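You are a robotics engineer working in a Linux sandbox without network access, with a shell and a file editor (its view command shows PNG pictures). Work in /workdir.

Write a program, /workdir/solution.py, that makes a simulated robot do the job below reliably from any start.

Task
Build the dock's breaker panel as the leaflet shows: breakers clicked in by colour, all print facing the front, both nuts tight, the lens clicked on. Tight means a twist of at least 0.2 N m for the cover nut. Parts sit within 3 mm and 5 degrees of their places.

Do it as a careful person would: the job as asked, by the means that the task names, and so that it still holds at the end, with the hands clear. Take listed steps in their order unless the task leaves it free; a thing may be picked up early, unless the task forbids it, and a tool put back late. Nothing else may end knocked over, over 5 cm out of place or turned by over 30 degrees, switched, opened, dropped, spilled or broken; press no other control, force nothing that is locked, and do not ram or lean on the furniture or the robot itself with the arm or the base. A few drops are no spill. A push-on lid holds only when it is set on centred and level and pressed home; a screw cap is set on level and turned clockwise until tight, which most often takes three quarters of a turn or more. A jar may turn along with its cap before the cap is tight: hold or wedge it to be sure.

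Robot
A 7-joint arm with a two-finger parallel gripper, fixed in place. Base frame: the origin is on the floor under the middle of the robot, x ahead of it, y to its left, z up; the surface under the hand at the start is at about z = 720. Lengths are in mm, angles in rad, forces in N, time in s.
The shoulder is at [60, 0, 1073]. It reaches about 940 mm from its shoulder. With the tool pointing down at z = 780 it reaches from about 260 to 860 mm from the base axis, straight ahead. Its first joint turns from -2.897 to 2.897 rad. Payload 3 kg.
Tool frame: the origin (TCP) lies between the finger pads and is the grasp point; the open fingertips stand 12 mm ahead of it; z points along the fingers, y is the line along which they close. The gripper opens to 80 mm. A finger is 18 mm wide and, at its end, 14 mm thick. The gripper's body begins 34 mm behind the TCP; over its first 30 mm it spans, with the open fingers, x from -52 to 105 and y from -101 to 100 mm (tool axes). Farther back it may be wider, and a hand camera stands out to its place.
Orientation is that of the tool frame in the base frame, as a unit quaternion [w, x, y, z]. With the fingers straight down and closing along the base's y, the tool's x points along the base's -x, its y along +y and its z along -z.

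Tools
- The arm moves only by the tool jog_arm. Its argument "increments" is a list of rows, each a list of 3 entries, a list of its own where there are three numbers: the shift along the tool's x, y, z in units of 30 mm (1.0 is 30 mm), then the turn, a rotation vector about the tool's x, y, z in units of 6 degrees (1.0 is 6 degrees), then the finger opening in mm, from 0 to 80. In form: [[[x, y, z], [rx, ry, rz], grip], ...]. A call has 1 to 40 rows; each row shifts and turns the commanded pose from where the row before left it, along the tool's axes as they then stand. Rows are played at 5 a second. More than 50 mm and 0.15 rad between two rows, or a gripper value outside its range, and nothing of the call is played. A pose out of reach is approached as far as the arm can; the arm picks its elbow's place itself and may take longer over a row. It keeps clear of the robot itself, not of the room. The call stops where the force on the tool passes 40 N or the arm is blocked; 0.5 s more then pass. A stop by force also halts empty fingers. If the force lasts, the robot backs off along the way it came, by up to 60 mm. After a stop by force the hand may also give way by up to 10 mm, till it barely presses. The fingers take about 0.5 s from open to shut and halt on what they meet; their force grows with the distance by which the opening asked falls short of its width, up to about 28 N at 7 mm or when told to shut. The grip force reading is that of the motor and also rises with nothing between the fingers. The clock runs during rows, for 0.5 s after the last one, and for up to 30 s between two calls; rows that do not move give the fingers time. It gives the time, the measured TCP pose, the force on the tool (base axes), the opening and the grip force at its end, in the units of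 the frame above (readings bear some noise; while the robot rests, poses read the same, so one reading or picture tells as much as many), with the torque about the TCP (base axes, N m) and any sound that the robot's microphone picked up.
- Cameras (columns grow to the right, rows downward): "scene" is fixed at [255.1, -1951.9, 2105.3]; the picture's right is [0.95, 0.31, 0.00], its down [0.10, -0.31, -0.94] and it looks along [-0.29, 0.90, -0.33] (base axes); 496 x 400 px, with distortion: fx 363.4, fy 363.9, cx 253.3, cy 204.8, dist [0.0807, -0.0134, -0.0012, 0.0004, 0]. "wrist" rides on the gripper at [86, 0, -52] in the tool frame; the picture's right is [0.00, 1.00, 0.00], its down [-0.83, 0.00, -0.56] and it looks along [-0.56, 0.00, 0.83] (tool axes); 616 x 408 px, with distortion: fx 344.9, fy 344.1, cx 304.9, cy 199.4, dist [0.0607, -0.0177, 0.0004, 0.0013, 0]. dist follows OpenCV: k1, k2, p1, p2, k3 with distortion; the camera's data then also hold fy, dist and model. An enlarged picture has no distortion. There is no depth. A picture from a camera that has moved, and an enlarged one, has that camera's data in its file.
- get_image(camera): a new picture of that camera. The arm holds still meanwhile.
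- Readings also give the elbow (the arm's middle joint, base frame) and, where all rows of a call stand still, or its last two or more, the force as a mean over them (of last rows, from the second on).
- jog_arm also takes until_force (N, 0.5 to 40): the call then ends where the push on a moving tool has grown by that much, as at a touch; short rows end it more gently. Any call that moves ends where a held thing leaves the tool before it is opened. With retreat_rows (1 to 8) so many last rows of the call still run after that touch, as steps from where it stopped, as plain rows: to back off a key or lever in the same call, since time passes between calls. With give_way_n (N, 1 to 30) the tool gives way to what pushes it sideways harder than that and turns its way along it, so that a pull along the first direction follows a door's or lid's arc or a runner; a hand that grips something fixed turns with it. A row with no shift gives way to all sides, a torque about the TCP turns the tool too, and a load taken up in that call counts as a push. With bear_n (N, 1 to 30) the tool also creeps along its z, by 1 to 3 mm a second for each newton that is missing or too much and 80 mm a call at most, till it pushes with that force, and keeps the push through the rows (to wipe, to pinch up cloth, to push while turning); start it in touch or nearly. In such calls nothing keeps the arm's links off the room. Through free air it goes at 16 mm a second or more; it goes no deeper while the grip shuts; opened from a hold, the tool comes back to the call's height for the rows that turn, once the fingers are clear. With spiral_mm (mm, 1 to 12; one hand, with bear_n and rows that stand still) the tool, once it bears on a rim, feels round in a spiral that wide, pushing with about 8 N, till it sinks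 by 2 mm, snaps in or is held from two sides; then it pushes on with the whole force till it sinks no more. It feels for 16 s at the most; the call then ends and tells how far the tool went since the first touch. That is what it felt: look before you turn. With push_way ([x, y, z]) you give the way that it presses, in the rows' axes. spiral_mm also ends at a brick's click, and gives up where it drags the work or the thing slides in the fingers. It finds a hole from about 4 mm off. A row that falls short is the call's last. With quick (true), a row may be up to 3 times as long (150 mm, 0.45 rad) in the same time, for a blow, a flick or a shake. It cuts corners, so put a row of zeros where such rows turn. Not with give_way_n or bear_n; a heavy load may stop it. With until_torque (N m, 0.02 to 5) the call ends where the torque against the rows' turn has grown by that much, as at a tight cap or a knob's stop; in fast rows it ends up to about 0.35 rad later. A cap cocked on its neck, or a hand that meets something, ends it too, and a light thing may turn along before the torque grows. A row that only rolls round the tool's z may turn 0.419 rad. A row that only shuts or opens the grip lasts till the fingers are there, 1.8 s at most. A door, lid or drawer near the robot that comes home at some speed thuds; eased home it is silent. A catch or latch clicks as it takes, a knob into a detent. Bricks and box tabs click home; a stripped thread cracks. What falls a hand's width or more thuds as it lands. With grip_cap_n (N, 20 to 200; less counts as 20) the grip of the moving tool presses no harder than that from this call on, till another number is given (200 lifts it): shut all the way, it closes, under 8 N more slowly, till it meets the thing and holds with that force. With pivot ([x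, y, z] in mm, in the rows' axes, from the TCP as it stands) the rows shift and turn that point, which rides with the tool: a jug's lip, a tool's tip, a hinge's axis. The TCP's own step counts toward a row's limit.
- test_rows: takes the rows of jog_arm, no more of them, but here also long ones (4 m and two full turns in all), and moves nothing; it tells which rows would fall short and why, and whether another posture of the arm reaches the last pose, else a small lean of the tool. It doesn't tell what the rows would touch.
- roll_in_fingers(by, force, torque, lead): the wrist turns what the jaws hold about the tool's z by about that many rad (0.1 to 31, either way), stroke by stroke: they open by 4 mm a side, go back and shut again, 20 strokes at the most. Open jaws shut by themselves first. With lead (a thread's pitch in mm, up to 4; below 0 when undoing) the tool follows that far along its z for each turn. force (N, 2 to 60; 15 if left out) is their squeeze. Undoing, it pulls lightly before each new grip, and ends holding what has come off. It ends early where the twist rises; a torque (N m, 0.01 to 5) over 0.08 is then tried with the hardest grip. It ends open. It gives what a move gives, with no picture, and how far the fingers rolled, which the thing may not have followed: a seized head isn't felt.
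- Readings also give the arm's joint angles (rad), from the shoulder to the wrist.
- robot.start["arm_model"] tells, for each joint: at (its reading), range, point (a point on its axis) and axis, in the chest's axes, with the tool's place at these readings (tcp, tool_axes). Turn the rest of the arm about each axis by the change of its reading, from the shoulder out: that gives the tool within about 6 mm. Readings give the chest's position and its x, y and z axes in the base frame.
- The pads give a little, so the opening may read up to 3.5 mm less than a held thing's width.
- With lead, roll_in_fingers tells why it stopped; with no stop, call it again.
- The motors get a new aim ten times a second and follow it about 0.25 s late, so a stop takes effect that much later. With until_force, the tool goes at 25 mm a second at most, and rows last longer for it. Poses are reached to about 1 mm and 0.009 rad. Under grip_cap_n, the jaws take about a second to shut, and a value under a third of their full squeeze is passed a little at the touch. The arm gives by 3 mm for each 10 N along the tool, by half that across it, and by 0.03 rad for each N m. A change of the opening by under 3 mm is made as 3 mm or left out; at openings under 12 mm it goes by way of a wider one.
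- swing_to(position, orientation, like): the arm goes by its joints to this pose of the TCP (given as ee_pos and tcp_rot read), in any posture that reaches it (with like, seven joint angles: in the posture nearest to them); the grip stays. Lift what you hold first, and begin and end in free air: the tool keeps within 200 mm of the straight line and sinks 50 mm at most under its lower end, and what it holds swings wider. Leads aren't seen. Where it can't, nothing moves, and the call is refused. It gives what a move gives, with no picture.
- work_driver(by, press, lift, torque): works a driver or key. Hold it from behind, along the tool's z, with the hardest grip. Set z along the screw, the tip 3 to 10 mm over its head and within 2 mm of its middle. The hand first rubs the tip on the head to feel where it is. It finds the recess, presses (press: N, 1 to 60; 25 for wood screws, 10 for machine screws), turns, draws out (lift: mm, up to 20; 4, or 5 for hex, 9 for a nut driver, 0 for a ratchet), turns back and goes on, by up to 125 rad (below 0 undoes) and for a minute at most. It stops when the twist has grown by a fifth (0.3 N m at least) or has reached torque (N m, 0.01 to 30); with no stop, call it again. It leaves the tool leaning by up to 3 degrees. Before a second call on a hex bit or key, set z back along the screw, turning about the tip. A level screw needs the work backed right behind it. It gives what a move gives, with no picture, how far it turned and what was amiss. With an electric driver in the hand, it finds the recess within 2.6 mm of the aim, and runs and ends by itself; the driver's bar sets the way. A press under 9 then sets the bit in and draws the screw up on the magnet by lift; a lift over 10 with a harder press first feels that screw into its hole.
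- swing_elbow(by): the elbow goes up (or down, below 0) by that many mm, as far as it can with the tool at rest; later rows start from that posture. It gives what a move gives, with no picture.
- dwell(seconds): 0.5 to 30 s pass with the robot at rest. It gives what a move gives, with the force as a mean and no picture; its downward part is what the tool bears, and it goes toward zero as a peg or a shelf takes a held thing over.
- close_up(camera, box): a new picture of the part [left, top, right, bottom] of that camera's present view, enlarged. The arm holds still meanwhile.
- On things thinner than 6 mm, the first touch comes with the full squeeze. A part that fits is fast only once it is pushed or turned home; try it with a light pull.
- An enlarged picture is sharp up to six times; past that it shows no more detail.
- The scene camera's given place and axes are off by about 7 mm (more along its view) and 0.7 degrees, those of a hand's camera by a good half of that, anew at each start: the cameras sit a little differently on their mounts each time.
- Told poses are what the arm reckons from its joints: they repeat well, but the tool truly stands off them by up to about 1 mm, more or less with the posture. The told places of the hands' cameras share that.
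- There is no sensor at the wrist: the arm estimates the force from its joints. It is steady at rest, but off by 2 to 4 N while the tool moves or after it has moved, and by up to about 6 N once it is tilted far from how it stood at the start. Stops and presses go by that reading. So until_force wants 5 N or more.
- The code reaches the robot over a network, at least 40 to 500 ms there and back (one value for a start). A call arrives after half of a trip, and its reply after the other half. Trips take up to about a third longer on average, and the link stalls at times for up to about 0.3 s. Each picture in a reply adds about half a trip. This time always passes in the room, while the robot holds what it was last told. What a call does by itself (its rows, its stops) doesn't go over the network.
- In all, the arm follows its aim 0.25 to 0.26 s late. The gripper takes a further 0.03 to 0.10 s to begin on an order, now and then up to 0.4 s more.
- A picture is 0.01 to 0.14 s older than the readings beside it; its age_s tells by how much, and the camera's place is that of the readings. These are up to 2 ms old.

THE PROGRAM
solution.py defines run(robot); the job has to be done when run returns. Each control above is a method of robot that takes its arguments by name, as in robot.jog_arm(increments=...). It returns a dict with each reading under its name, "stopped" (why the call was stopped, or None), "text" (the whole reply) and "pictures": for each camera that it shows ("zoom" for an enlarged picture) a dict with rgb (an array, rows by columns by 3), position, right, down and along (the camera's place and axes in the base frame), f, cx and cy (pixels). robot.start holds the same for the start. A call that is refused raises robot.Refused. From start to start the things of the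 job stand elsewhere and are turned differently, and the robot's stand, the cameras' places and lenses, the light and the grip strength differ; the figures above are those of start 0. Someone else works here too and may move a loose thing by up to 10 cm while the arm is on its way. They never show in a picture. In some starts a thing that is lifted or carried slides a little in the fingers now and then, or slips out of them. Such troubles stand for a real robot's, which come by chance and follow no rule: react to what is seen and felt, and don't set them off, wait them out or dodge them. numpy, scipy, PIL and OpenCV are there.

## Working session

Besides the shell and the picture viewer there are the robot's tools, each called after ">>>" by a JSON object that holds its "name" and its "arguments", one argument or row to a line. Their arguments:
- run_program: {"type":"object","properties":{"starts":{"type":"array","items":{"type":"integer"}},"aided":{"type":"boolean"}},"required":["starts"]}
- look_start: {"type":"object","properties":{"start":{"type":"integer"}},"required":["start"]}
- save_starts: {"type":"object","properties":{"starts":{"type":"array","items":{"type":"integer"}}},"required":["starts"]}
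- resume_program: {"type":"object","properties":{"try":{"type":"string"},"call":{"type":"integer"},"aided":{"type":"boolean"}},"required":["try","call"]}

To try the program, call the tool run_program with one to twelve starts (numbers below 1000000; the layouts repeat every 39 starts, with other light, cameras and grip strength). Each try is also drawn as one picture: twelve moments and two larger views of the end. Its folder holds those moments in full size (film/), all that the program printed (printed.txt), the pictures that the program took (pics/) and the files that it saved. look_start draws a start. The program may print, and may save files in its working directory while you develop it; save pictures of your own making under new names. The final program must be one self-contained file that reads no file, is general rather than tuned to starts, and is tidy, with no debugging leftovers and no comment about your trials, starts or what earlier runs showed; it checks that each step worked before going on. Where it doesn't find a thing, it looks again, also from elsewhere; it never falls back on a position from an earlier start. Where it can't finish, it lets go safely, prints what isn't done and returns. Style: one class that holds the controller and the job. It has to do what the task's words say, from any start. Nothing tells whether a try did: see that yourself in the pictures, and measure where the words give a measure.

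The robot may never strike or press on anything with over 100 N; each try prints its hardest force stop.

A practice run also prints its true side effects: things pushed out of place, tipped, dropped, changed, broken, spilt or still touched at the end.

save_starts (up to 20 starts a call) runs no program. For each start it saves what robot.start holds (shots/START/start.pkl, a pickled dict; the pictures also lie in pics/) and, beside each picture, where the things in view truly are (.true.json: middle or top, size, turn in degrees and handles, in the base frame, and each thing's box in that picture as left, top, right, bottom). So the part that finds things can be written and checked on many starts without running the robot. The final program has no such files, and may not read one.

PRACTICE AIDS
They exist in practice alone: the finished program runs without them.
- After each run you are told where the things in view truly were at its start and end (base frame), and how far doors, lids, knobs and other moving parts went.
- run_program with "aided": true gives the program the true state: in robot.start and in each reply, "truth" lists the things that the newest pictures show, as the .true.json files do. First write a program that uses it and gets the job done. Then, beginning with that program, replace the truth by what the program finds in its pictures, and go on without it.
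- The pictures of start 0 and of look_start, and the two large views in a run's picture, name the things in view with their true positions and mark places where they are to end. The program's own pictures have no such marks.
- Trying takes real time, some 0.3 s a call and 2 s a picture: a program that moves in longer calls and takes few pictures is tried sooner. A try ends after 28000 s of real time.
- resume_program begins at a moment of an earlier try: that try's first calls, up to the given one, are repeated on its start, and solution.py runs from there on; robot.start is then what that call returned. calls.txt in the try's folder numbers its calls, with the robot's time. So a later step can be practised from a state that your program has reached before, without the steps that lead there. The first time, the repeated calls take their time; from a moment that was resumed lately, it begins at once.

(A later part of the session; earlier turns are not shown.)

```bash
cd /workdir/dev && cat src/c_vision.py
```

```text
# ----------------------------------------------------------------- vision

# Paints as log(red / green), log(blue / green) and log(brightness): middle and spread.
PAINTS = {
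    'red': ((1.05, -0.15, 4.8), (0.30, 0.22, 0.7)),
    'yellow': ((0.15, -1.25, 5.1), (0.14, 0.40, 0.7)),
    'blue': ((-0.55, 0.65, 4.8), (0.28, 0.25, 0.7)),
    'green': ((-0.62, -0.45, 4.7), (0.22, 0.18, 0.7)),
    'orange': ((0.60, -1.10, 5.3), (0.18, 0.45, 0.6)),
    'copper': ((0.46, -0.38, 5.1), (0.20, 0.18, 0.6)),
    'brass': ((0.22, -0.72, 5.1), (0.15, 0.24, 0.6)),
    'steel': ((0.07, -0.05, 5.0), (0.08, 0.11, 0.5)),
    'white': ((0.03, -0.04, 5.3), (0.07, 0.08, 0.3)),
    'grey': ((0.00, 0.00, 4.9), (0.06, 0.08, 0.45)),
    'dark': ((0.02, 0.00, 3.6), (0.13, 0.14, 0.5)),
    'wood': ((0.18, -0.29, 5.0), (0.07, 0.09, 0.5)),
    'table': ((-0.14, -0.07, 4.7), (0.06, 0.07, 0.5)),
}
PAINT_INDEX = {paint: k for k, paint in enumerate(PAINTS)}

View = namedtuple('View', 'told focal centre colours image clear paints grain')
Sighting = namedtuple('Sighting', 'view points planes weights')


def make_view(picture, distance, cast):
    """Prepares a picture of things at about that distance, taken with that colour cast.

    clear marks the pixels that count, paints tells how much each
    pixel looks like each paint, and grain gives the way that edges run.
    """
    axes = np.array([picture[name] for name in ('right', 'down', 'along')]).T
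    rgb = np.asarray(picture['rgb'], np.float32)[..., :3]
    image = cv2.GaussianBlur(16 * np.sqrt(rgb + 4), (0, 0), 0.8)
    logs = np.log(cv2.GaussianBlur(rgb, (0, 0), 0.8) + 10)
    colours = np.dstack([logs[..., 0] - logs[..., 1], logs[..., 2] - logs[..., 1], logs.max(2)])
    likeness = np.dstack([
        np.exp(-0.5 * np.square((colours - np.float32(np.add(middle, cast))) / np.float32(spread)).sum(2))
        for middle, spread in PAINTS.values()])
    paints = likeness / (likeness + likeness[..., -2:].sum(2, keepdims=True) + 0.06)
    dy, dx = np.gradient(image, axis=(0, 1))
    grain = np.dstack([(dy * dy - dx * dx).sum(2), -2 * (dx * dy).sum(2)])
    grain /= (dx * dx + dy * dy).sum(2, keepdims=True) + 25
    blur = max(1.0, 1.2 * picture['f'] / distance)
    return View(pose(picture['position'], Rotation.from_matrix(axes).as_matrix()), float(picture['f']),
                np.float32([picture['cx'], picture['cy']]), colours, image,
                np.pad(np.ones(np.subtract(rgb.shape[:2], 4), np.uint8), 2), paints,
                cv2.GaussianBlur(grain, (0, 0), blur) * max(1.0, 0.7 * blur))


def mask_out(view, corners, margin):
    """Marks a convex body, given in the camera's frame, as hiding what lies behind it."""
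    around = margin * np.array([[1, 0, 0], [-1, 0, 0], [0, 1, 0], [0, -1, 0]])
    outline = pixels(view, (corners[:, None] + around).reshape(-1, 3))
    cv2.fillConvexPoly(view.clear, cv2.convexHull(np.int32(np.clip(outline, -9000, 9000))), 0)


def pixels(view, points):
    """Where points, given in the camera's frame, show in the picture."""
    return points[..., :2] * (view.focal / np.maximum(points[..., 2:], 1)) + view.centre


def lookup(image, places, *layer):
    rows = np.clip(places[..., 1] + 0.5, 0, image.shape[0] - 1).astype(np.intp)
    columns = np.clip(places[..., 0] + 0.5, 0, image.shape[1] - 1).astype(np.intp)
    return image[(rows, columns, *layer)]


def nearest_edges(view, places, normals, reach):
    """The offset along each normal to a clear edge nearby, and how clear it is (0 to 1)."""
    offsets = np.arange(-int(reach) - 3, int(reach) + 4)
    line = places[:, None] + offsets[:, None] * normals[:, None]
    across = (normals[:, ::-1] * (1, -1))[:, None]
    profile = sum(cv2.remap(view.image, np.float32(line + side * across), None, cv2.INTER_LINEAR,
                            borderMode=cv2.BORDER_REPLICATE) for side in (-1.5, 0, 1.5)) / 3
    slope = np.linalg.norm(profile[:, 2:] - profile[:, :-2], axis=2) / 2
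    before, here, after, offsets = slope[:, :-2], slope[:, 1:-1], slope[:, 2:], offsets[2:-2]
    clarity = np.where((here >= before) & (here > after) & (here > 1.5), here / (here + 4), 0)
    best = np.arange(len(places)), (clarity * np.exp(-(offsets / reach) ** 2)).argmax(1)
    bend = np.minimum((before - 2 * here + after)[best], -1e-3)
    return offsets[best[1]] + np.clip((before - after)[best] / (2 * bend), -1, 1), clarity[best]


def in_sight(view, mount, form, frame, points, others):
    """Which points of a shape neither it, nor the fingers, nor other things hide."""
    camera = view.told @ mount
    seen = lookup(view.clear, pixels(view, carry(inverse(camera) @ frame, points))) > 0
    for other, place in [(form, frame), *others]:
        local = inverse(place)
        seen[seen] = ~hidden(other.solids, carry(local @ frame, points[seen]), (local @ camera)[:3, 3])
    return seen


def edges_in_sight(view, mount, form, frame, others):
    eye = (inverse(frame) @ view.told @ mount)[:3, 3]
    facing = np.einsum('nfk,nk->nf', form.flanks, eye - form.edges)
    return (facing.prod(1) <= 0) & in_sight(view, mount, form, frame, form.edges, others)


def sight(view, mount, form, frame, shown, reach):
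    """Matches a shape's edges to the picture's: each point should lie in a plane through the eye."""
    local = inverse(view.told @ mount) @ frame
    points = form.edges[shown]
    if not len(points):
        return Sighting(view, points, points, np.zeros(0))
    seen = carry(local, points)
    places = pixels(view, seen)
    along = unit(pixels(view, carry(local, points + 0.1 * form.tangents[shown])) - places)
    normals = along[:, ::-1] * (1, -1)
    reach = max(1.5, reach * view.focal / np.median(seen[:, 2]))
    offsets, clarity = nearest_edges(view, places, normals, reach)
    rays = (places + offsets[:, None] * normals - view.centre) / view.focal
    return Sighting(view, points, unit(np.c_[normals, -(normals * rays).sum(1)]), clarity)


def misses(sighting, mount, frame):
    return (carry(inverse(sighting.view.told @ mount) @ frame, sighting.points) * sighting.planes).sum(1)


def adjust(sightings, mount, frame, axes, play, moved, scale):
    """One robust least-squares step of a thing's pose and of the camera's mount.

    The thing shifts along and turns about the given axes; play holds how far
    each of the twelve values may be off (mm and degrees), moved their steps so far.
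    """
    stiffness = (np.maximum(play, 1e-4) * np.tile(np.repeat([1, np.pi / 180], 3), 2)) ** -2.0
    matrix, pull = np.diag(stiffness), stiffness * moved
    for sighting in sightings:
        camera, planes = sighting.view.told @ mount, sighting.planes
        miss = misses(sighting, mount, frame)
        turned = planes @ (inverse(axes) @ camera)[:3, :3].T
        slopes = np.c_[turned, np.cross(carry(inverse(axes) @ frame, sighting.points), turned), -planes,
                       -np.cross(carry(inverse(camera) @ frame, sighting.points), planes)]
        weights = sighting.weights / (1 + (miss / scale) ** 2) * 1000 / max(len(miss), 100)
        matrix += slopes.T @ (slopes * weights[:, None])
        pull += slopes.T @ (miss * weights)
    step = -np.linalg.solve(matrix, pull)
    return mount @ nudge(step[6:]), axes @ nudge(step[:6]) @ inverse(axes) @ frame, moved + step


def fit(views, mount, form, frame, play, reaches, others=(), axes=None):
    """Draws a shape onto the edges in the pictures, looking for them ever nearer."""
    if axes is None:
        axes = pose(carry(frame, form.corners).mean(0))
    play, moved = np.r_[play, np.zeros(12 - len(play))], np.zeros(12)
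    for k, reach in enumerate(reaches):
        if k in (0, len(reaches) - 2):
            shown = [edges_in_sight(view, mount, form, frame, others) for view in views]
        sightings = [sight(view, mount, form, frame, mask, reach) for view, mask in zip(views, shown)]
        for _ in range(2):
            mount, frame, moved = adjust(sightings, mount, frame, axes, play, moved, reach / 4)
    return frame, mount


def runs_along(view, places, x, y):
    """How well the picture's edges at some places run along the unit vectors (x, y), from -1 to 1."""
    grain = lookup(view.grain, places)
    return grain[..., 0] * (x * x - y * y) + grain[..., 1] * 2 * x * y


def edge_matches(view, mount, form, frame, others):
    """For each edge point in sight: the axis that it runs along, its weight, and how well it is matched."""
    local, shown = inverse(view.told @ mount) @ frame, edges_in_sight(view, mount, form, frame, others)
    points, tangents = form.edges[shown], form.tangents[shown]
    sighting, places = sight(view, mount, form, frame, shown, 1), pixels(view, carry(local, points))
    along = unit(pixels(view, carry(local, points + 0.1 * tangents)) - places)
    slack = max(0.5, 0.8 * local[2, 3] / view.focal)
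    match = (np.minimum(1.5 * sighting.weights, 1) * np.exp(-(misses(sighting, mount, frame) / slack) ** 2)
             * np.clip(runs_along(view, places, *along.T) + 0.6, 0, 1))
    end_on = (tangents * unit(inverse(local)[:3, 3] - points)).sum(1)
    return np.abs(tangents).argmax(1), 1 - end_on ** 2, match


def paint_matches(view, mount, form, frame, others):
    """For each spot in sight: its paint, its weight, and how well it is matched."""
    local = inverse(view.told @ mount) @ frame
    shown = (unit(inverse(local)[:3, 3] - form.spots) * form.normals).sum(1) > 0.25
    shown[shown] = in_sight(view, mount, form, frame, form.spots[shown], others)
    layers = np.array([PAINT_INDEX[paint] for paint in form.paints[shown]], int)
    return (layers, 0.2 + np.maximum(form.normals[shown] @ frame[2, :3], 0),
            lookup(view.paints, pixels(view, carry(local, form.spots[shown])), layers))


def agreement(views, mount, form, frame, others=()):
    """How well the pictures bear out a shape's edges and paints at a pose, from 0 to 1.

    Both are averaged in groups, so that small features tell beside large ones.
    """
    score = 1.0
    for matches, power in ((edge_matches, 1), (paint_matches, 0.5)):
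        groups, weights, values = map(np.concatenate, zip(
            *(matches(view, mount, form, frame, others) for view in views)))
        if len(groups) < 25 * power:
            return 0.0
        sizes = np.bincount(groups, weights)
        means = (np.bincount(groups, weights * values) + 0.1 * sizes + 0.2) / (1.1 * sizes + 1)
        score *= np.exp(power * np.average(np.log(means), weights=np.sqrt(sizes)))
    return score


def without(view, mount, things):
    """A view in which the pixels of known things don't count."""
    view = view._replace(clear=view.clear.copy())
    for form, frame in things:
        mask_out(view, carry(inverse(view.told @ mount) @ frame, form.corners), 0)
    return view


def evenly(mask, count):
    indices = np.flatnonzero(mask)
    return np.random.default_rng(0).permutation(indices)[:count]


def rough_scores(views, mount, form, rest, frames):
    """A quick score of many poses, from the paints and edges that show from above."""
    eye = rest[2, :3] * 1e4
    top = (form.normals @ rest[2, :3] > 0.3) & ~hidden(form.solids, form.spots, eye)
    spots = np.concatenate([evenly(top & (form.paints == paint), 2 + int(np.sqrt(count)))
                            for paint, count in zip(*np.unique(form.paints[top], return_counts=True))])
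    layers = np.array([PAINT_INDEX[paint] for paint in form.paints[spots]])
    edges = evenly((np.abs(form.tangents @ rest[2, :3]) < 0.5) & ~hidden(form.solids, form.edges, eye)
                   & ((form.flanks @ rest[2, :3]).prod(1) <= 0), 60)
    sums = np.zeros((4, len(frames)))
    for view in views:
        local = np.float32(inverse(view.told @ mount) @ frames)
        near = np.abs(pixels(view, local[:, :3, 3]) - np.array(view.clear.shape[::-1]) / 2)
        near = (near < np.array(view.clear.shape[::-1]) * 0.6).all(1)
        places = pixels(view, carry(local[near], np.float32(form.spots[spots])))
        clear = lookup(view.clear, places)
        sums[:2, near] += (clear * lookup(view.paints, places, layers)).mean(1), clear.mean(1)
        places = pixels(view, carry(local[near], np.float32(form.edges[edges])))
        x, y = np.moveaxis(local[near, :2, :3] @ np.float32(form.tangents[edges].T), 1, 0)
        clear = lookup(view.clear, places)
        sums[2:, near] += (clear * runs_along(view, places, x, y)).mean(1), clear.mean(1)
    return sums[0] / (sums[1] + 0.15) * (0.25 + sums[2] / (sums[3] + 0.15))


def guesses(views, mount, part, ground, rest):
    """A few likely poses of a part that rests in the given way on one of the ground points."""
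    form, random = part.shape, np.random.default_rng(0)
    lying = resting(form, rest)
    patch = carry(lying, np.array([part.patch]))[0]
    lying = shift(-patch[0], -patch[1]) @ lying
    sums = np.zeros((2, len(ground)))
    for view in views:
        places = pixels(view, carry(inverse(view.told @ mount), ground + patch[2] * UP))
        likeness = cv2.blur(np.ascontiguousarray(view.paints[..., PAINT_INDEX[part.paint]]), (5, 5))
        sums += lookup(view.clear, places) * np.array([lookup(likeness, places), np.ones(len(ground))])
    likeness = sums[0] / (sums[1] + 0.1)
    ground = ground[evenly(likeness > max(0.15, 0.4 * likeness.max(initial=0)), 500)]
    if not len(ground):
        return []
    step = min(15.0, 800 / np.ptp(form.corners[:, :2], axis=0).max())
    yaws = np.arange(0, part.period if rest is UPRIGHT else 360, step)
    states = np.c_[np.repeat(ground, len(yaws), 0), np.tile(yaws, len(ground))]
    for spread in (2.0, 1.2, 0.7, 0):
        frames = np.tile(np.eye(4), (len(states), 1, 1))
        frames[:, :3, :3] = Rotation.from_rotvec(np.outer(states[:, 3], UP), degrees=True).as_matrix()
        frames[:, :3, 3] = states[:, :3]
        frames = frames @ lying
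        order = np.argsort(-rough_scores(views, mount, form, rest, frames))
        if spread:
            squares = np.unique(states[order, :2] // 50, axis=0, return_inverse=True)[1].ravel()
            ranks = np.cumsum(squares[:2000, None] == np.unique(squares[:2000]), 0)
            ranks = ranks[np.arange(len(ranks)), np.unique(squares[:2000], return_inverse=True)[1]]
            best = states[order[:2000][ranks <= 30][:150]]
            jitter = random.normal(size=(10, *best.shape)) * (1, 1, 0, step / 4) * spread
            states = np.r_[best, (best + jitter).reshape(-1, 4)]
    found = []
    for frame in frames[order[:1200]]:
        near = [gap for gap in (gap_between(frame, other) for other in found) if gap[0] < 60]
        if len(near) < 3 and all(far > 6 or (turned > 25 and part.period > 90) for far, turned in near):
            found.append(frame)
        if len(found) == 7:
            break
    return found


# How far a fit may shift (mm) and turn (degrees) a thing, and how well a find must score.
LEVEL, LEANING = (9, 9, 0.3, 0.2, 0.2, 20), (9, 9, 6, 12, 12, 20)
FAINT, FOUND, SURE = 0.25, 0.32, 0.45


def best_of(finds):
    return max(finds, key=lambda find: find[0], default=(0.0, None))


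def settle(views, mount, part, frame, others):
    """Fits a resting part, level or leaning and either way round. Gives its score and pose."""
    form = part.shape
    level, _ = fit(views, mount, form, frame, LEVEL, (4, 3, 2, 1.2, 0.8), others)
    leaning, _ = fit(views, mount, form, level, LEANING, (4, 3, 3, 2, 2, 1.2, 0.8), others)
    _, frame = best_of([(agreement(views, mount, form, level, others), level),
                        (0.9 * agreement(views, mount, form, leaning, others), leaning)])
    twins = [fit(views, mount, form, frame @ turn('z', flip), LEVEL, (1.2, 0.8), others)[0]
             for flip in (0, 180)[:1 + (part.period == 360)]]
    return best_of((agreement(views, mount, form, twin, others), twin) for twin in twins)


def locate(views, mount, part, ground, others=(), hint=None):
    """The best score and pose of a part that rests on one of the ground points, clear of the others."""
    def merit(find):
        middle = middle_of(part.shape, find[1])[None]
        taken = any(paint_inside(form.solids, carry(inverse(frame), middle))[0] for form, frame in others)
        return 0.0 if taken else find[0] * 0.87 ** turns_to_stand(part, find[1])

    finds = [] if hint is None else [settle(views, mount, part, hint, others)]
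    on_things = ground[:, 2].min(initial=1e3) > BOARD_Z + 1
    unknown = views if on_things else [without(view, mount, others) for view in views]
    for rest, _ in part.rests:
        rough = [fit(views, mount, part.shape, frame, LEVEL, (4, 2.5, 1.5))[0]
                 for frame in guesses(unknown, mount, part, ground, rest)]
        rough.sort(key=lambda frame: -agreement(views, mount, part.shape, frame, others))
        finds += [settle(views, mount, part, frame, others) for frame in rough[:2]]
        if max(map(merit, finds), default=0) > SURE and (rest is not UPRIGHT or hint is not None):
            break
    return max(filter(merit, finds), key=merit, default=(0.0, None))


def locate_held(view, mount, part, tool, held, others):
    """The score and the pose in the tool's frame of a part that may have slid in the fingers."""
    finds, play = [], (2, 1, 2, 0.4, 2, 0.5 if part.period > 90 else 0.1)
    pads = tool @ shift(z=4)
    slides = [shift(x, 0, z) @ turn('y', angle) for z in (0, 5, 10) for x in (0, -6, 6)
              for angle in (0, -12, 12)]
    for slide in slides:
        frame = pads @ slide @ inverse(pads) @ tool @ held
        frame, _ = fit([view], mount, part.shape, frame, play, (3, 2, 1.2, 0.8, 0.5), others, pads)
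        finds.append((agreement([view], mount, part.shape, frame, others), inverse(tool) @ frame))
        if finds[0][0] > SURE:
            break
    return best_of(finds)


def calibrate(views, form, frames):
    """The camera's mount and a thing's pose, from the poses that it seems to have in each view."""
    mount, frame, moved = np.eye(4), frames[0], np.zeros(12)
    sightings = [sight(view, mount, form, own, edges_in_sight(view, mount, form, own, ()), 1)
                 for view, own in zip(views, frames)]
    play = np.array([30, 30, 8, 1, 1, 10, 8, 8, 8, 1, 1, 1])
    for scale in (20, 10, 3, 1, 0.5):
        mount, frame, moved = adjust(sightings, mount, frame, pose(frame[:3, 3]), play, moved, scale)
    level = shift(*frame[:2, 3], BOARD_Z) @ turn('z', yaw_of(frame))
    return fit(views, mount, form, level, (9, 9, 0.3, 0.05, 0.05, 5, 8, 8, 8, 1, 1, 1),
               (2, 1.5, 1, 0.8, 0.6))


def grid(frame, left, right, front, back, spacing):
    """Points over a rectangle in a frame's level plane."""
    x, y = np.meshgrid(np.arange(left, right, spacing), np.arange(front, back, spacing))
    return carry(frame, np.c_[x.ravel(), y.ravel(), np.zeros(x.size)])


def colour_cast(views, mount, form, frame):
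    """The tint that the light and the camera give to the grey of a shape."""
    grey, tints = form.spots[(form.paints == 'grey') & (form.normals[:, 2] > 0.9)], []
    for view in views:
        shown = grey[in_sight(view, mount, form, frame, grey, ())]
        tints += list(lookup(view.colours, pixels(view, carry(inverse(view.told @ mount) @ frame, shown))))
    return np.median(tints, 0) * (1, 1, 0)
```

```bash
cd /workdir/dev && cat src/d_arm.py src/e_plan.py
```

```text
# -------------------------------------------------------------------- arm

Arm = namedtuple('Arm', 'at limits points axes tool')


def make_arm(start):
    model, chest = start['arm_model'], pose(start['chest position'], np.array(start['chest axes']).T)
    tool = pose(model['tcp'], Rotation.from_matrix(np.array(model['tool_axes']).T).as_matrix())
    return Arm(np.array(model['at']), np.array(model['range']), carry(chest, np.array(model['point'])),
               unit(np.array(model['axis']) @ chest[:3, :3].T), chest @ tool)


def links(arm, joints):
    """For each row of joint angles: the tool's pose, and each joint's point and axis."""
    frames, points, axes = np.tile(np.eye(4), (len(joints), 1, 1)), [], []
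    for angles, point, axis in zip((joints - arm.at).T, arm.points, arm.axes):
        points.append(carry(frames, point[None])[:, 0])
        axes.append(frames[:, :3, :3] @ axis)
        step = np.tile(np.eye(4), (len(joints), 1, 1))
        step[:, :3, :3] = Rotation.from_rotvec(np.outer(angles, axis)).as_matrix()
        step[:, :3, 3] = point - step[:, :3, :3] @ point
        frames = frames @ step
    return frames @ arm.tool, np.stack(points, 1), np.stack(axes, 1)


def postures(arm, tools):
    """Elbow-up joint angles for tool poses, and how far each is from a limit (rad; -1 out of reach)."""
    wrists = tools[:, :3, 3] - 210 * tools[:, :3, 2] - arm.points[0]
    middle, free = np.degrees(arm.limits[6].mean()), [0, 1, 3, 4, 5, 6]
    joints = np.tile([0, 0.3, 0, 1.9, 0, 1, 0], (len(tools), 1))
    joints[:, 0] = np.arctan2(wrists[:, 1], wrists[:, 0])
    joints[:, 6] = joints[:, 0] - np.arctan2(-tools[:, 0, 1], tools[:, 1, 1])
    for _ in range(20):
        now, points, axes = links(arm, joints)
        twist = Rotation.from_matrix(tools[:, :3, :3] @ np.swapaxes(now[:, :3, :3], 1, 2))
        miss = np.c_[tools[:, :3, 3] - now[:, :3, 3], 300 * twist.as_rotvec()]
        slopes = np.concatenate([np.cross(axes, now[:, None, :3, 3] - points), 300 * axes], 2)[:, free]
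        step = np.linalg.solve(slopes @ np.swapaxes(slopes, 1, 2) + 200 * np.eye(6),
                               slopes @ miss[..., None])[..., 0]
        joints[:, free] += step / np.maximum(1, np.abs(step).max(1, keepdims=True) / 0.4)
    joints[:, 6] = np.radians(wrap(np.degrees(joints[:, 6]), middle))
    room = np.c_[joints - arm.limits[:, 0], arm.limits[:, 1] - joints, joints[:, [3, 5]] - (0.55, 0.1)]
    return joints, np.where(np.linalg.norm(miss, axis=1) < 1, room.min(1), -1)


def rows_between(start, end, opening, stride=30.0, degrees=7.5):
    """Rows for jog_arm that lead the tool straight from one pose to another."""
    twist = Rotation.from_matrix(start[:3, :3].T @ end[:3, :3]).as_rotvec(degrees=True)
    way = start[:3, :3].T @ (end[:3, 3] - start[:3, 3])
    count = int(np.ceil(max(np.linalg.norm(way) / stride, np.linalg.norm(twist) / degrees, 1)))
    turned = Rotation.from_rotvec(np.outer(np.arange(count) / count, twist), degrees=True)
    return [[list(step / count / 30), list(twist / count / 6), float(opening)]
            for step in turned.inv().apply(way).reshape(-1, 3)]


# --------------------------------------------------------------- planning

BOARD = (-390, 410, -112, 172)
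REACH = np.array([640, 480])
SPOTS = [(x, y) for y in (-175, -200) for x in range(-400, 401, 80)]

# A map holds the height of whatever stands at each millimetre of the board's frame, in layers
# that leave ever more room round things.
Map = namedtuple('Map', 'frame layers')
MARGINS = SNUG, FAIR, ROOMY, WIDE = 0, 2, 5, 15


def make_map(board, things):
    """The map of the table, the board, the leaflet behind it and things (shape, pose) on them."""
    x, y = np.meshgrid(*(np.arange(-far, far + 1, dtype=np.float32) for far in REACH))
    heights = np.where((x > BOARD[0]) & (x < BOARD[1]) & (y > BOARD[2]) & (y < BOARD[3]),
                       np.float32(BOARD_Z), np.float32(TABLE_Z))
    heights += (x < 70) * np.clip(1.5 * (y - 188), 0, 280) + 150 * (np.abs(x) > 540)
    for form, frame in things:
        for body in form.solids:
            corners = carry(frame, np.r_[body.low, body.high])
            cells = carry(inverse(board), corners)[:, :2] + REACH
            low = np.clip(np.int32(cells.min(0)) - 1, 0, 2 * REACH)
            window = heights[low[1]:int(cells[:, 1].max()) + 2, low[0]:int(cells[:, 0].max()) + 2]
            if window.size:
                outline = cv2.convexHull(np.int32(np.round(cells - low)))
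                np.maximum(window, cv2.fillConvexPoly(np.zeros_like(window), outline, corners[:, 2].max()),
                           out=window)
    return Map(board, {margin: cv2.dilate(heights, np.ones((2 * margin + 1,) * 2, np.uint8))
                       for margin in MARGINS})


def height_at(chart, points, margin=SNUG):
    local = inverse(chart.frame)
    return lookup(chart.layers[margin], points[..., :2] @ local[:2, :2].T + local[:2, 3] + REACH)


def outline_points(solids, spacing):
    form = shape(solids, spacing)
    return np.float32(np.r_[form.edges, form.spots, form.corners])


FINGER_POINTS = outline_points(finger_solids(0.01), 3.5)
HAND_POINTS = outline_points(hand_solids(), 7)


def hand_points(opening):
    spread = np.outer(np.sign(FINGER_POINTS[:, 1]), (0, opening / 2, 0))
    return np.float32(np.r_[FINGER_POINTS + spread, HAND_POINTS])


def headroom(chart, frames, points, margin):
    """For each pose: how far the points that ride with it stay above the map."""
    placed = carry(np.float32(frames), np.float32(points))
    return (placed[..., 2] - height_at(chart, placed, margin)).min(-1, initial=1e3)


def hand_costs(chart, tools, openings):
    """What speaks against the open hand at each of these poses; infinite where it doesn't fit."""
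    costs = np.where((tools[:, 2, 2] < -0.5) & (np.abs(tools[:, 2, 1]) < 0.4), tilt_of(tools) / 15, np.inf)
    for opening in np.unique(openings):
        some, points = np.isfinite(costs) & (openings == opening), hand_points(opening)
        fair, roomy = (headroom(chart, tools[some], points, margin) for margin in (FAIR, ROOMY))
        costs[some] += np.where(fair > 1.5, 0.5 * np.maximum(3 - fair, 0) + 1.0 * (roomy < 1.5), np.inf)
    return costs


def grasp_costs(chart, arm, tools, openings):
    costs = hand_costs(chart, tools, openings)
    some = np.isfinite(costs)
    costs[some] += reach_costs(arm, tools[some]) + reach_costs(arm, shift(z=100) @ tools[some])
    return costs


def reach_costs(arm, tools):
    if not len(tools):
        return np.zeros(0)
    room = postures(arm, tools)[1]
    return np.where(room > 0.08, 5 * np.maximum(0.3 - room, 0), np.inf)


def seat_costs(chart, arm, tools, widths):
    """What speaks against the shut hand at each of these poses in the case."""
    room = np.array([headroom(chart, tool, hand_points(width), SNUG) for tool, width in zip(tools, widths)])
    costs = tilt_of(tools) / 10 + reach_costs(arm, tools) + reach_costs(arm, shift(z=80) @ tools)
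    return np.where(room > 0.5, costs, np.inf)


# A move takes a part, with one of its grasps, to a pose: its seat, or a spot on the table.
Move = namedtuple('Move', 'pick hold opening width goal seating')
# A load is a part in the fingers: its pose in the tool's frame, and the pose it was taken from.
Load = namedtuple('Load', 'name held width origin')


def plan(arm, board, things, case, part, frame):
    """The next move that brings a part nearer to its seat, or None."""
    chart, bare = make_map(board, [*things, (part.shape, frame)]), make_map(board, things)
    grasps = part.grasps
    costs = grasps.costs + grasp_costs(chart, arm, frame @ grasps.picks, grasps.openings)
    moves = []
    usable = np.flatnonzero(np.isfinite(costs) & grasps.seating)
    for seat in seats_of(part, case) if len(usable) else []:
        totals = costs[usable] + seat_costs(bare, arm, seat @ grasps.holds[usable], grasps.widths[usable])
        best = usable[totals.argmin()]
        moves.append((totals.min(), Move(*(field[best] for field in grasps[:4]), seat, True)))
    total, move = min(moves, key=lambda item: item[0], default=(np.inf, None))
    if np.isfinite(total):
        return move
    here = carry(inverse(board), middle_of(part.shape, frame)[None])[0, :2]
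    most = turns_to_stand(part, frame) - (np.linalg.norm(np.array(SPOTS) - here, axis=1).min() < 6)
    for turns in range(most + 1):
        rests = [rest @ flip for rest, count in part.rests if count == turns
                 for flip in (np.eye(4), turn('z', 180))[:1 + (turns == 1)]]
        for move in set_downs(arm, bare, part, rests, grasps._replace(costs=costs))[:8]:
            if plan(arm, board, things, case, part, move.goal):
                return move
    return None


def set_downs(arm, chart, part, rests, grasps):
    """Moves that put a part on a free spot of the table in one of the given ways, the best first."""
    spots = np.array([chart.frame @ shift(*spot, TABLE_Z - BOARD_Z) @ turn('z', yaw)
                      for spot in SPOTS for yaw in range(0, 360, 30)])
    spot_costs = 3 * np.minimum(*(reach_costs(arm, spots @ shift(z=30) @ FINGERS_DOWN @ turn('z', flip))
                                  for flip in (0, 180)))
    usable, found = np.flatnonzero(np.isfinite(grasps.costs)), []
    for rest in rests:
        goals = spots @ resting(part.shape, rest)
        free = headroom(chart, goals, part.shape.edges, WIDE) > -1
        alone = chart.frame @ shift(0, -320, TABLE_Z - BOARD_Z) @ resting(part.shape, rest)
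        costs = grasps.costs[usable] + hand_costs(make_map(chart.frame, [(part.shape, alone)]),
                                                  alone @ grasps.holds[usable], grasps.openings[usable])
        for k in np.argsort(costs)[:min(6, np.isfinite(costs).sum())]:
            pick, hold, opening, width = (field[usable[k]] for field in grasps[:4])
            totals = costs[k] + spot_costs[free] + grasp_costs(chart, arm, goals[free] @ hold,
                                                               np.full(free.sum(), opening))
            found += [(total, Move(pick, hold, opening, width, goal, False))
                      for total, goal in zip(totals, goals[free]) if np.isfinite(total)]
    moves = []
    for _, move in sorted(found, key=lambda item: item[0]):
        if all(gap_between(move.goal, other.goal)[1] > 10 for other in moves):
            moves.append(move)
    return moves
```

```bash
cd /workdir/dev && cat src/f_job.py; cat log.py
```

```text
# ---------------------------------------------------------------- the job

HOVER = 80.0
TIGHT = 0.2
SURVEY = [(-290, 0), (-150, -90), (-150, 90), (70, -40), (280, -20)]


def expect(condition, mishap):
    if not condition:
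        raise InterruptedError(mishap)


class PanelBuilder:
    """Drives the robot and builds the panel.

    A mishap that can be mended raises InterruptedError, and the part's step is
    begun anew from what is then known. A step that can't be done raises RuntimeError.
    """

    def __init__(self, robot):
        self.robot, self.arm, self.parts = robot, make_arm(robot.start), make_parts()
        self.to_do = [name for name in self.parts if name != 'case']
        self.board = None
        self.places = {}  # the poses of the case and of the loose parts
        self.doubts = {}  # the things that have to be looked for, each with the point to begin at
        self.load = None  # what the fingers hold
        self.mount, self.cast = np.eye(4), np.array([0.05, -0.06, 0])
        self.asked, self.snapped = 80.0, False
        self.read(robot.start)

    # ---- moving

    def read(self, reply):
        """Takes in the readings, notices a slip, and tells why the call was stopped."""
        self.reply, self.opening = reply, reply['opening']
        self.tool = pose(reply['ee_pos'], Rotation.from_quat(np.roll(reply['tcp_rot'], -1)).as_matrix())
        self.snapped |= 'snap' in str(reply.get('heard'))
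        if self.load and self.opening < self.load.width - 5:
            self.doubts[self.load.name], self.load = self.tool[:3, 3], None
            self.asked = max(self.opening, 12.0)
            raise InterruptedError('it slipped out of the fingers')
        return reply.get('stopped')

    def move(self, target, stride=25, **options):
        rows = rows_between(self.tool, target, self.asked, stride)
        return self.read(self.robot.jog_arm(increments=rows, **options))

    def feel(self, target, force=8, stride=5):
        """Moves slowly to a pose and tells whether it got there; a touch ends the move."""
        for _ in range(4):
            before = self.tool
            self.move(target, stride, until_force=force)
            if gap_between(self.tool, target)[0] < 2:
                return True
            if gap_between(self.tool, before)[0] < 2:
                break
        return False

    def rise(self):
        if self.tool[2, 3] < BOARD_Z + HOVER + 20:
            above = self.tool
            self.move(shift(z=18) @ above, 6)
            self.move(shift(z=HOVER) @ above)

    def stand(self, rows, **options):
        still = [[0, 0, 0], [0, 0, 0], self.asked]
        return self.read(self.robot.jog_arm(increments=[still] * rows, **options))

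    def press(self, force, rows, **options):
        """Pushes straight down."""
        return self.stand(rows, bear_n=force, push_way=list(-self.tool[2, :3]), **options)

    def grip(self, opening):
        self.asked = float(opening)
        self.stand(1)

    def swing(self, target, joints):
        orientation = np.roll(Rotation.from_matrix(target[:3, :3]).as_quat(), 1)
        self.read(self.robot.swing_to(position=list(target[:3, 3]), orientation=list(orientation),
                                      like=list(joints)))
        expect(gap_between(self.tool, target)[0] < 20, 'the arm was held up')

    def travel(self, target):
        """Goes to a pose in free air: up as far as the map demands, across by the joints, and down."""
        points = hand_points(max(self.opening, self.asked))
        if self.load:
            points = np.r_[points, carry(self.load.held, self.parts[self.load.name].shape.edges)]
        chart = self.board is not None and make_map(self.board, self.things())
        for level in range(810, 1050, 30):
            ends = np.array([shift(z=max(0, level - end[2, 3])) @ end for end in (self.tool, target)])
            first, last = postures(self.arm, ends)[0]
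            way = np.linspace(first, last, 31)
            if not chart or headroom(chart, links(self.arm, way)[0], points, WIDE).min() > 20:
                break
        if level > self.tool[2, 3] + 1:
            self.move(ends[0])
        try:
            self.swing(ends[1], last)
        except self.robot.Refused:
            for joints in way[6::6]:
                self.swing(links(self.arm, joints[None])[0][0], joints)
        if level > target[2, 3] + 1:
            self.move(target)

    # ---- looking

    def things(self, *apart_from):
        """The shapes and poses of all that is known to stand on the table."""
        return [(self.parts[name].shape, frame) for name, frame in self.places.items()
                if name not in apart_from]

    def look(self, distance):
        rows, columns = self.robot.start['pictures']['wrist']['rgb'].shape[:2]
        picture = self.robot.close_up(camera='wrist', box=[0, 0, columns, rows])['pictures']['zoom']
        view = make_view(picture, distance, self.cast)
        hand = inverse(view.told @ self.mount) @ self.tool
        for body in finger_solids(self.opening):
            mask_out(view, carry(hand, np.r_[body.low, body.high]), 1.0 if self.load else 3.0)
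        return view

    def look_at(self, point, distance, elevation, heading):
        """A view of a point from as near to that way as the arm can hold the camera."""
        bearing = np.degrees(np.arctan2(point[1], point[0]))
        ways = sorted(((around, up) for around in range(-120, 240, 15) for up in range(50, 105, 5)),
                      key=lambda way: abs(wrap(way[0] - heading)) / 30 + abs(way[1] - elevation) / 4)
        tools = np.array([shift(*point) @ turn('z', bearing + around) @ turn('y', up - 55.8) @ FINGERS_DOWN
                          @ pose(axes=CAMERA[:3, :3]) @ shift(z=-distance) @ inverse(CAMERA)
                          for around, up in ways])
        usable = postures(self.arm, tools)[1] > 0.2
        if self.board is not None:
            usable &= headroom(make_map(self.board, self.things()), tools, hand_points(80), WIDE) > 30
        if self.asked < 80:
            self.grip(80)
        if usable.any():
            self.travel(tools[usable.argmax()])
        return self.look(distance)

    def survey(self, elevation=90, heading=150):
        return [self.look_at((self.board @ shift(*at))[:3, 3], 370, elevation, heading) for at in SURVEY]

    def find_case(self):
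        """Looks round for the case, then calibrates the camera on it. Gives views of the board."""
        part = self.parts['case']
        for bearing in (15, 50, -20, 85, -55, 15):
            middle = turn('z', bearing) @ shift(640, 0, BOARD_Z)
            view = self.look_at(middle[:3, 3], 520, 75, 0)
            score, case = locate([view], self.mount, part, grid(middle, -350, 350, -500, 500, 5))
            if score < FAINT:
                continue
            self.board = self.places['case'] = case
            self.cast = colour_cast([view], self.mount, part.shape, case)
            views = [self.look_at(case[:3, 3], *way)
                     for way in ((240, 56, 0), (260, 85, 90), (230, 70, 180), (240, 56, -90))]
            views += self.survey()
            finds = [locate([view], self.mount, part, grid(case, -40, 40, -85, -25, 4)) for view in views]
            good = [k for k, (score, _) in enumerate(finds) if score > FOUND]
            if len(good) > 3:
                self.board, self.mount = calibrate([views[k] for k in good], part.shape,
                                                   [finds[k][1] for k in good])
                self.places['case'] = self.board
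                return views[4:]
        raise RuntimeError('the case is not to be seen')

    def ground(self, name, around=None, radius=0, on_things=False):
        """Points of the bare table and board, or on top of other things, where a part may rest."""
        points = grid(self.board, -500, 500, -260, 182, 3)
        if around is not None:
            points = points[np.linalg.norm(points[:, :2] - around[:2], axis=1) < radius]
        bare = height_at(make_map(self.board, []), points)
        chart = make_map(self.board, self.things(name))
        points[:, 2] = height_at(chart, points, ROOMY if on_things else SNUG)
        points = points[(points[:, 2] > bare) == on_things]
        return points + 10 * UP * (name == 'cover' and not on_things)

    def spot(self, name, views, ground, hint=None, least=FOUND):
        """Looks for a thing in some views, and notes where it is if it shows."""
        part = self.parts[name]
        score, frame = locate(views, self.mount, part, ground, self.things(name), hint)
        if score > least:
            self.places[name] = frame if hint is None else nearest_twin(part, frame, hint)
            self.doubts.pop(name, None)
        return score > least

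    def review(self, views):
        """Puts those things in doubt that should show in the views where they were, but don't."""
        for name, frame in self.places.items():
            form, others = self.parts[name].shape, self.things(name)
            share = max(in_sight(view, self.mount, form, frame, form.spots, others).mean() for view in views)
            if share > 0.25 and agreement(views, self.mount, form, frame, others) < FAINT:
                self.doubts.setdefault(name, middle_of(form, frame))

    def inspect(self, name, point, hint):
        """Looks for a thing round a point, from close by and from two sides."""
        size = np.ptp(self.parts[name].shape.corners[:, 0])
        point = np.r_[point[:2], BOARD_Z + 10]
        views = [self.look_at(point, 190 + 0.6 * size, *way) for way in ((85, 150), (62, 60))]
        found = any(self.spot(name, views, self.ground(name, point, 170, on_things), hint, SURE)
                    for on_things in (False, True))
        self.review(views)
        return found

    def search(self, name):
        """Finds a thing: round its last place, else wherever views of the whole table suggest."""
        part = self.parts[name]
        if self.doubts[name] is not None and self.inspect(name, self.doubts[name], self.places.get(name)):
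            return
        self.places.pop(name, None)
        for way in ((90, 150), (70, 30)):
            views, decoys = self.survey(*way), []
            self.review(views)
            for on_things in (False, False, False, True, True):
                score, frame = locate(views, self.mount, part, self.ground(name, on_things=on_things),
                                      self.things(name) + decoys)
                if score > FAINT:
                    if self.inspect(name, middle_of(part.shape, frame), frame):
                        return
                    decoys.append((part.shape, frame))
        raise RuntimeError(f'the {name} is not to be seen')

    def track_case(self, view):
        """Refines the case's pose and tells whether the view bears it out."""
        form, others = self.parts['case'].shape, self.things('case')
        if self.load:
            others.append((self.parts[self.load.name].shape, self.tool @ self.load.held))
        case, _ = fit([view], self.mount, form, self.places['case'], (3, 3, 0.4, 0.05, 0.05, 1),
                      (3, 2, 1.2, 0.8, 0.5), others)
        seen = agreement([view], self.mount, form, case, others) > FOUND
        if seen:
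            self.places['case'] = case
        else:
            self.doubts['case'] = case[:3, 3]
        return seen

    def track_load(self, view):
        """Refines the held part's pose in the hand and tells whether the view bears it out."""
        score, held = locate_held(view, self.mount, self.parts[self.load.name], self.tool, self.load.held,
                                  self.things())
        if score > FOUND:
            self.load = self.load._replace(held=held)
        return score > FOUND

    # ---- picking and placing

    def next_move(self, name):
        move = plan(self.arm, self.board, self.things(name), self.places['case'], self.parts[name],
                    self.places[name])
        if move is None:
            raise RuntimeError(f'no grasp reaches the {name}')
        return move

    def pick(self, name, move):
        """Takes a part, after a last look."""
        part, expected = self.parts[name], self.places[name]
        middle = middle_of(part.shape, expected)
        self.asked = float(move.opening)
        self.travel(shift(z=HOVER) @ expected @ move.pick)
        self.stand(1)
        view, self.doubts[name] = self.look(160), middle
        self.spot(name, [view], self.ground(name, middle, 70 if name == 'cover' else 30), expected)
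        self.review([view])
        target = self.places[name] @ move.pick
        far, turned = gap_between(target, expected @ move.pick)
        room = headroom(make_map(self.board, self.things()), target, hand_points(move.opening), SNUG)
        expect(not self.doubts and far < 10 and turned < 16 and room > 0.5, 'things are not where they were')
        self.doubts[name] = middle
        self.move(shift(z=40) @ target)
        expect(self.feel(shift(z=10) @ target) and self.feel(target), 'the fingers met something')
        self.grip(0)
        if not -4 < self.opening - move.width < 2.5:
            self.grip(move.opening)
            raise InterruptedError('the fingers missed it')
        del self.doubts[name]
        self.load = Load(name, inverse(move.hold), move.width, self.places.pop(name))
        self.rise()

    def release(self):
        """Opens as far as there is room, and rises."""
        load, self.load = self.load, None
        roomy = headroom(make_map(self.board, self.things()), self.tool, hand_points(load.width + 11), SNUG)
        self.places[load.name] = self.tool @ load.held
        self.grip(min(load.width + 11 if roomy > 0 else self.opening + 3.5, 80))
        self.rise()

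    def set_down(self, goal):
        self.travel(shift(z=45) @ goal @ inverse(self.load.held))
        tracked = self.track_load(self.look(110))
        target, name = goal @ inverse(self.load.held), self.load.name
        self.feel(shift(z=12) @ target)
        self.move(shift(z=-2) @ target, 2, until_force=6)
        self.release()
        if not tracked:
            self.doubts[name] = goal[:3, 3]

    def height_over(self, seat):
        return (inverse(self.places['case'] @ seat) @ self.tool @ self.load.held)[2, 3]

    def aim(self, seat):
        """The tool's pose with the held part in its seat, by a new picture."""
        view = self.look(120)
        expect(self.track_load(view), 'it has shifted in the fingers')
        expect(self.track_case(view), 'the case is not where it was')
        return self.places['case'] @ seat @ inverse(self.load.held)

    def insert(self, seat):
        """Lowers the held part into a seat of the case, feeling for the way in, and presses it home."""
        part, aside = self.parts[self.load.name], shift(*1.5 * self.places['case'][:3, 0])
        self.travel(shift(z=60) @ self.places['case'] @ seat @ inverse(self.load.held))
        self.snapped = False
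        for _ in range(4):
            target = self.aim(seat)
            self.move(aside @ shift(z=max(self.height_over(seat) - 10, part.entry + 9)) @ target, 5)
            self.feel(aside @ shift(z=part.entry + 9) @ target)
            self.feel(shift(z=part.entry + 6) @ target)
            target = self.aim(seat)
            self.move(shift(z=part.entry + 4) @ target, 1)
            self.move(shift(z=part.entry + 2) @ target, 1)
            self.move(shift(z=part.stop - 5) @ target, 2, until_force=6)
            if self.height_over(seat) > part.stop + 2.3:
                self.press(10, 5, spiral_mm=2.5)
            if self.snapped or self.height_over(seat) < part.stop + 3.8 and self.is_home(seat):
                return
            self.feel(shift(z=part.entry + 20) @ target)
        raise InterruptedError('it does not find its way in')

    def is_home(self, seat):
        """Whether the held part, which has entered its seat, clicks under a push or shows deep enough."""
        part = self.parts[self.load.name]
        if part.fixing != 'click':
            self.aim(seat)
            return self.height_over(seat) < part.stop + 2.3
        for force in (24, 30):
            if not self.snapped:
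                self.press(force, 10)
        return self.snapped

    def is_seated(self, name, height=0.0):
        """Whether a new picture shows a part that has been let go in its seat, or so far over it."""
        part, view = self.parts[name], self.look(150)
        self.track_case(view)
        seat = self.places['case'] @ part.seat @ shift(z=height)
        score, self.places[name] = settle([view], self.mount, part, self.places[name], self.things(name))
        far, turned = gap_between(nearest_twin(part, self.places[name], seat), seat)
        return score > FAINT and far < 2.5 and (turned < 4 or part.period < 90)

    def tighten(self, name):
        """Runs a nut down its stud and twists it tight."""
        seat = self.places['case'] @ self.parts[name].seat
        tools = seat @ alike(self.parts[name]) @ shift(z=18) @ FINGERS_DOWN
        joints, room = postures(self.arm, tools)
        target = tools[np.argmin(np.abs(joints[:, 6] + 1.5) + 9 * (room < 0.08))]
        self.grip(40)
        self.travel(shift(z=50) @ target)
        self.move(shift(z=20) @ target)
        self.feel(shift(z=6) @ target)
        for _ in range(8):
            self.feel(target @ turn('z', yaw_of(target) - yaw_of(self.tool)))
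            stopped = self.read(self.robot.roll_in_fingers(by=12.5, lead=1, torque=1.75 * TIGHT))
            if stopped and self.twist() > 1.3 * TIGHT:
                self.rise()
                self.places[name] = seat
                return
        raise RuntimeError(f'the {name} does not get tight')

    def twist(self):
        """Turns the gripped nut on by small steps, and gives the greatest torque that it bore."""
        self.grip(0)
        self.stand(2)
        rest, torques = self.reply['wrist_torque'][2], [0.0]
        while len(torques) < 8 and max(torques) < 1.6 * TIGHT:
            self.read(self.robot.jog_arm(increments=[[[0, 0, 0], [0, 0, 0.2], 0], [[0, 0, 0], [0, 0, 0], 0]]))
            torques.append(self.reply['wrist_torque'][2] - max(rest, 0))
        self.grip(40)
        return max(torques)

    def advance(self, name):
        """Makes one move with a part; tells whether the part is in its seat by it."""
        part = self.parts[name]
        self.rise()
        if self.load:
            self.set_down(self.load.origin)
        for _ in range(2 * len(self.parts)):
            if self.doubts:
                self.search(next(iter(self.doubts)))
        move = self.next_move(name)
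        self.pick(name, move)
        if not move.seating:
            self.set_down(move.goal)
            return False
        self.insert(inverse(self.places['case']) @ move.goal)
        self.release()
        if part.fixing == 'thread' and self.is_seated(name, part.stop):
            self.tighten(name)
        if not (self.is_seated(name) or self.snapped):
            self.doubts[name] = move.goal[:3, 3]
            raise InterruptedError('it is not in its seat')
        return True

    def install(self, name):
        for _ in range(15):
            try:
                if self.advance(name):
                    self.parts['case'] = with_part(self.parts['case'], self.parts[name])
                    del self.places[name]
                    return
            except InterruptedError as mishap:
                print(f'Beginning anew with the {name}: {mishap}.')
        raise RuntimeError(f'the {name} does not go in')

    def build(self):
        try:
            views = self.find_case()
            for name in sorted(self.to_do, key=lambda name: (name != 'cover', 'bar' in name)):
                seen = self.spot(name, views, self.ground(name), least=FAINT)
                self.doubts[name] = middle_of(self.parts[name].shape, self.places[name]) if seen else None
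            while self.to_do:
                self.install(self.to_do[0])
                self.to_do.pop(0)
            print('The panel is built.')
        except (RuntimeError, InterruptedError, self.robot.Refused) as trouble:
            print(f'Stopped: {trouble}. Not done: {", ".join(self.to_do)}.')
        self.leave()

    def leave(self):
        """Puts back what the hand still holds, and takes the hand clear."""
        with suppress(InterruptedError, self.robot.Refused):
            self.rise()
            if self.load:
                self.set_down(self.load.origin)
            self.move(shift(z=40) @ self.tool)


def run(robot):
    PanelBuilder(robot).build()


# ================================================= development only
import pickle as _pk, time as _tm, traceback as _tb
np.set_printoptions(precision=2, suppress=True, linewidth=200)
_L = open('log.txt', 'w'); _S = dict(depth=0, views=0, b=None)
def _log(*a):
    print('  ' * _S['depth'] + ' '.join(map(str, a)), file=_L, flush=True)
def _vec(T): return np.r_[T[:3, 3], Rotation.from_matrix(T[:3, :3]).as_rotvec(degrees=True)]
def _loc(T):
    b = _S['b']
    if T is None: return None
    L = inverse(b.board) @ T if b.board is not None else T
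    return '(%.1f %.1f %.1f y%.1f t%.1f)' % (*L[:3, 3], yaw_of(L), np.degrees(np.arccos(np.clip(L[2, 2], -1, 1))))
def _short(x):
    if isinstance(x, Move): return 'Move(w%.0f o%.0f seat=%s goal%s)' % (x.width, x.opening, x.seating, _loc(x.goal))
    if isinstance(x, np.ndarray) and x.shape == (4, 4): return _loc(x)
    if isinstance(x, (str, bool, int, float, type(None), np.bool_)): return str(x)[:60]
    return ''
def _wrap(name):
    f = getattr(PanelBuilder, name)
    def g(self, *a, **k):
        _S['b'] = self; _log(name, *map(_short, a), 't=%.0f' % self.reply['t'], 'cpu=%.0f' % _tm.process_time()); _S['depth'] += 1
        try: r = f(self, *a, **k)
        except (InterruptedError, RuntimeError) as e: _log('!!!', name, e); raise
        finally: _S['depth'] -= 1
        if r is not None and not isinstance(r, list): _log('  ->', name, _short(r))
        return r
    setattr(PanelBuilder, name, g)
for _n in 'find_case search inspect next_move pick release set_down insert is_seated tighten twist install'.split(): _wrap(_n)
_read = PanelBuilder.read
def _read2(self, reply):
    r = reply.get('stopped'); _S['b'] = self
    try: return _read(self, reply)
    finally:
        if r or reply.get('heard'): _log('!', (r or '').split('; the commanded')[0][:130].replace('the force on the tool changed by as much as was asked', 'touch'), reply.get('heard', ''), _loc(self.tool), 'op', self.opening, reply.get('the tool went since the first touch', ''), reply.get('fingers rolled', ''))
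PanelBuilder.read = _read2
_look = PanelBuilder.look
def _look2(self, distance):
    v = _look(self, distance); _S['views'] += 1; _S['last'] = v
    rgb = _S.pop('pic')
    _pk.dump(dict(picture=dict(rgb, rgb=cv2.imencode('.png', rgb['rgb'])[1]), distance=distance, cast=self.cast, tool=self.tool, opening=self.opening, mount=self.mount, places=dict(self.places), board=self.board,
                  carried=self.load and self.load.name, held=self.load and self.load.held, to_do=list(self.to_do), truth=_S.pop('truth', None)), open('v%03d.pkl' % _S['views'], 'wb'))
    return v
PanelBuilder.look = _look2
_mv = make_view
def make_view(picture, distance, cast):
    _S['pic'] = picture; return _mv(picture, distance, cast)
_locate = locate
def locate(views, mount, part, ground, others=(), hint=None):
    s, T = _locate(views, mount, part, ground, others, hint); b = _S['b']
    n = [k for k, p in b.parts.items() if p is part]
    _log('v%d' % _S['views'], 'locate', n[0], '%.2f' % s, _loc(T), '' if hint is None or T is None else 'moved %.1f %.0f' % gap_between(nearest_twin(part, T, hint), hint)); return s, T
_lh = locate_held
def locate_held(view, mount, part, tool, held, others):
    s, H = _lh(view, mount, part, tool, held, others); P = shift(z=4)
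    _log('v%d' % _S['views'], 'held %.2f' % s, _vec(inverse(P) @ H @ inverse(held) @ P)); return s, H
_tc = PanelBuilder.track_case
def _tc2(self, view):
    r = _tc(self, view); C = self.places['case']
    o = self.things('case') + ([(self.parts[self.load.name].shape, self.tool @ self.load.held)] if self.load else [])
    _log('v%d' % _S['views'], 'case %.2f' % agreement([view], self.mount, self.parts['case'].shape, C, o), _loc(C), r); return r
PanelBuilder.track_case = _tc2
_rv = PanelBuilder.review
def _rv2(self, views):
    d = set(self.doubts); _rv(self, views)
    for n in set(self.doubts) - d: _log('v%d' % _S['views'], '!!! doubt', n, '%.2f' % agreement(views, self.mount, self.parts[n].shape, self.places[n], self.things(n)))
PanelBuilder.review = _rv2
_ho = PanelBuilder.height_over
def _ho2(self, seat):
    h = _ho(self, seat); m = '  over ' + str(_vec(inverse(self.places['case'] @ seat) @ self.tool @ self.load.held))
    if m != _S.get('m') and h < 20: _log(m)
    _S['m'] = m; return h
PanelBuilder.height_over = _ho2
_is = PanelBuilder.is_seated
def _is2(self, name, height=0):
    r = _is(self, name, height); p = self.parts[name]; S = self.places['case'] @ p.seat
    _log('  off seat', _vec(inverse(S) @ nearest_twin(p, self.places[name], S)), '%.2f' % agreement([_S['last']], self.mount, p.shape, self.places[name], self.things(name))); return r
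PanelBuilder.is_seated = _is2
_cal = calibrate
def calibrate(views, form, frames):
    F, m = _cal(views, form, frames); _log('calibrate', len(views), _vec(m), F[:3, 3], yaw_of(F), 'cast', _S['b'].cast); return F, m
def run(robot):
    try: PanelBuilder(robot).build()
    except Exception: _log(_tb.format_exc()); print(_tb.format_exc()[-600:])
```

```bash
cd /workdir && ls runs | tail -20; ls runs/018_start40 | head -20; grep -n "tighten" -A14 runs/018_start40/log.txt | tail -50; tail -12 runs/018_start40/calls.txt | cut -c1-260
```

```text
008_start34
008_start38
009_start28
010_start28
011_start28
012_start28
013_start28
014_start28
015_start28
016_start28
017_start28
017_start3
018_start40
018_start41
018_start54
018_start60
018_start61
018_start62
018_start68
018_start69
calls.txt
film
film.png
log.txt
pics
printed.txt
solution.py
v001.pkl
v002.pkl
v003.pkl
v004.pkl
v005.pkl
v006.pkl
v007.pkl
v008.pkl
v009.pkl
v010.pkl
v011.pkl
v012.pkl
v013.pkl
280:  tighten front nut t=590 cpu=89
281-    ! the twist at the wrist rose to the torque asked for  (-101.9 -55.7 57.5 y-54.6 t179.9) op 38.4  5.323
282-    twist t=784 cpu=89
283-      -> twist 0.019999999999999962
284-    ! it turns too hard, or the strokes slip, at about 0.33 N m  (-101.7 -55.4 57.2 y-174.5 t179.5) op 39.1  7.522
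285-    twist t=836 cpu=89
286-      -> twist 0.13
287-    ! the twist at the wrist rose to the torque asked for  (-101.7 -55.6 57.2 y-24.0 t179.4) op 39.8  1.484
288-    twist t=932 cpu=90
289-      -> twist 0.0
290-    ! the twist at the wrist rose to the torque asked for  (-102.0 -55.3 56.5 y-25.1 t179.6) op 39.8  7.191
291-    twist t=982 cpu=90
292-      -> twist 0.24
293:    !!! tighten the front nut does not get tight
294-  !!! install the front nut does not get tight
403 984.6 s jog_arm
404 985.6 s jog_arm
405 986.7 s jog_arm
406 987.8 s jog_arm
407 988.9 s jog_arm
408 990.0 s jog_arm
409 991.0 s jog_arm
410 992.1 s jog_arm
411 993.2 s jog_arm
412 994.5 s jog_arm
413 995.8 s jog_arm
414 996.9 s jog_arm
```

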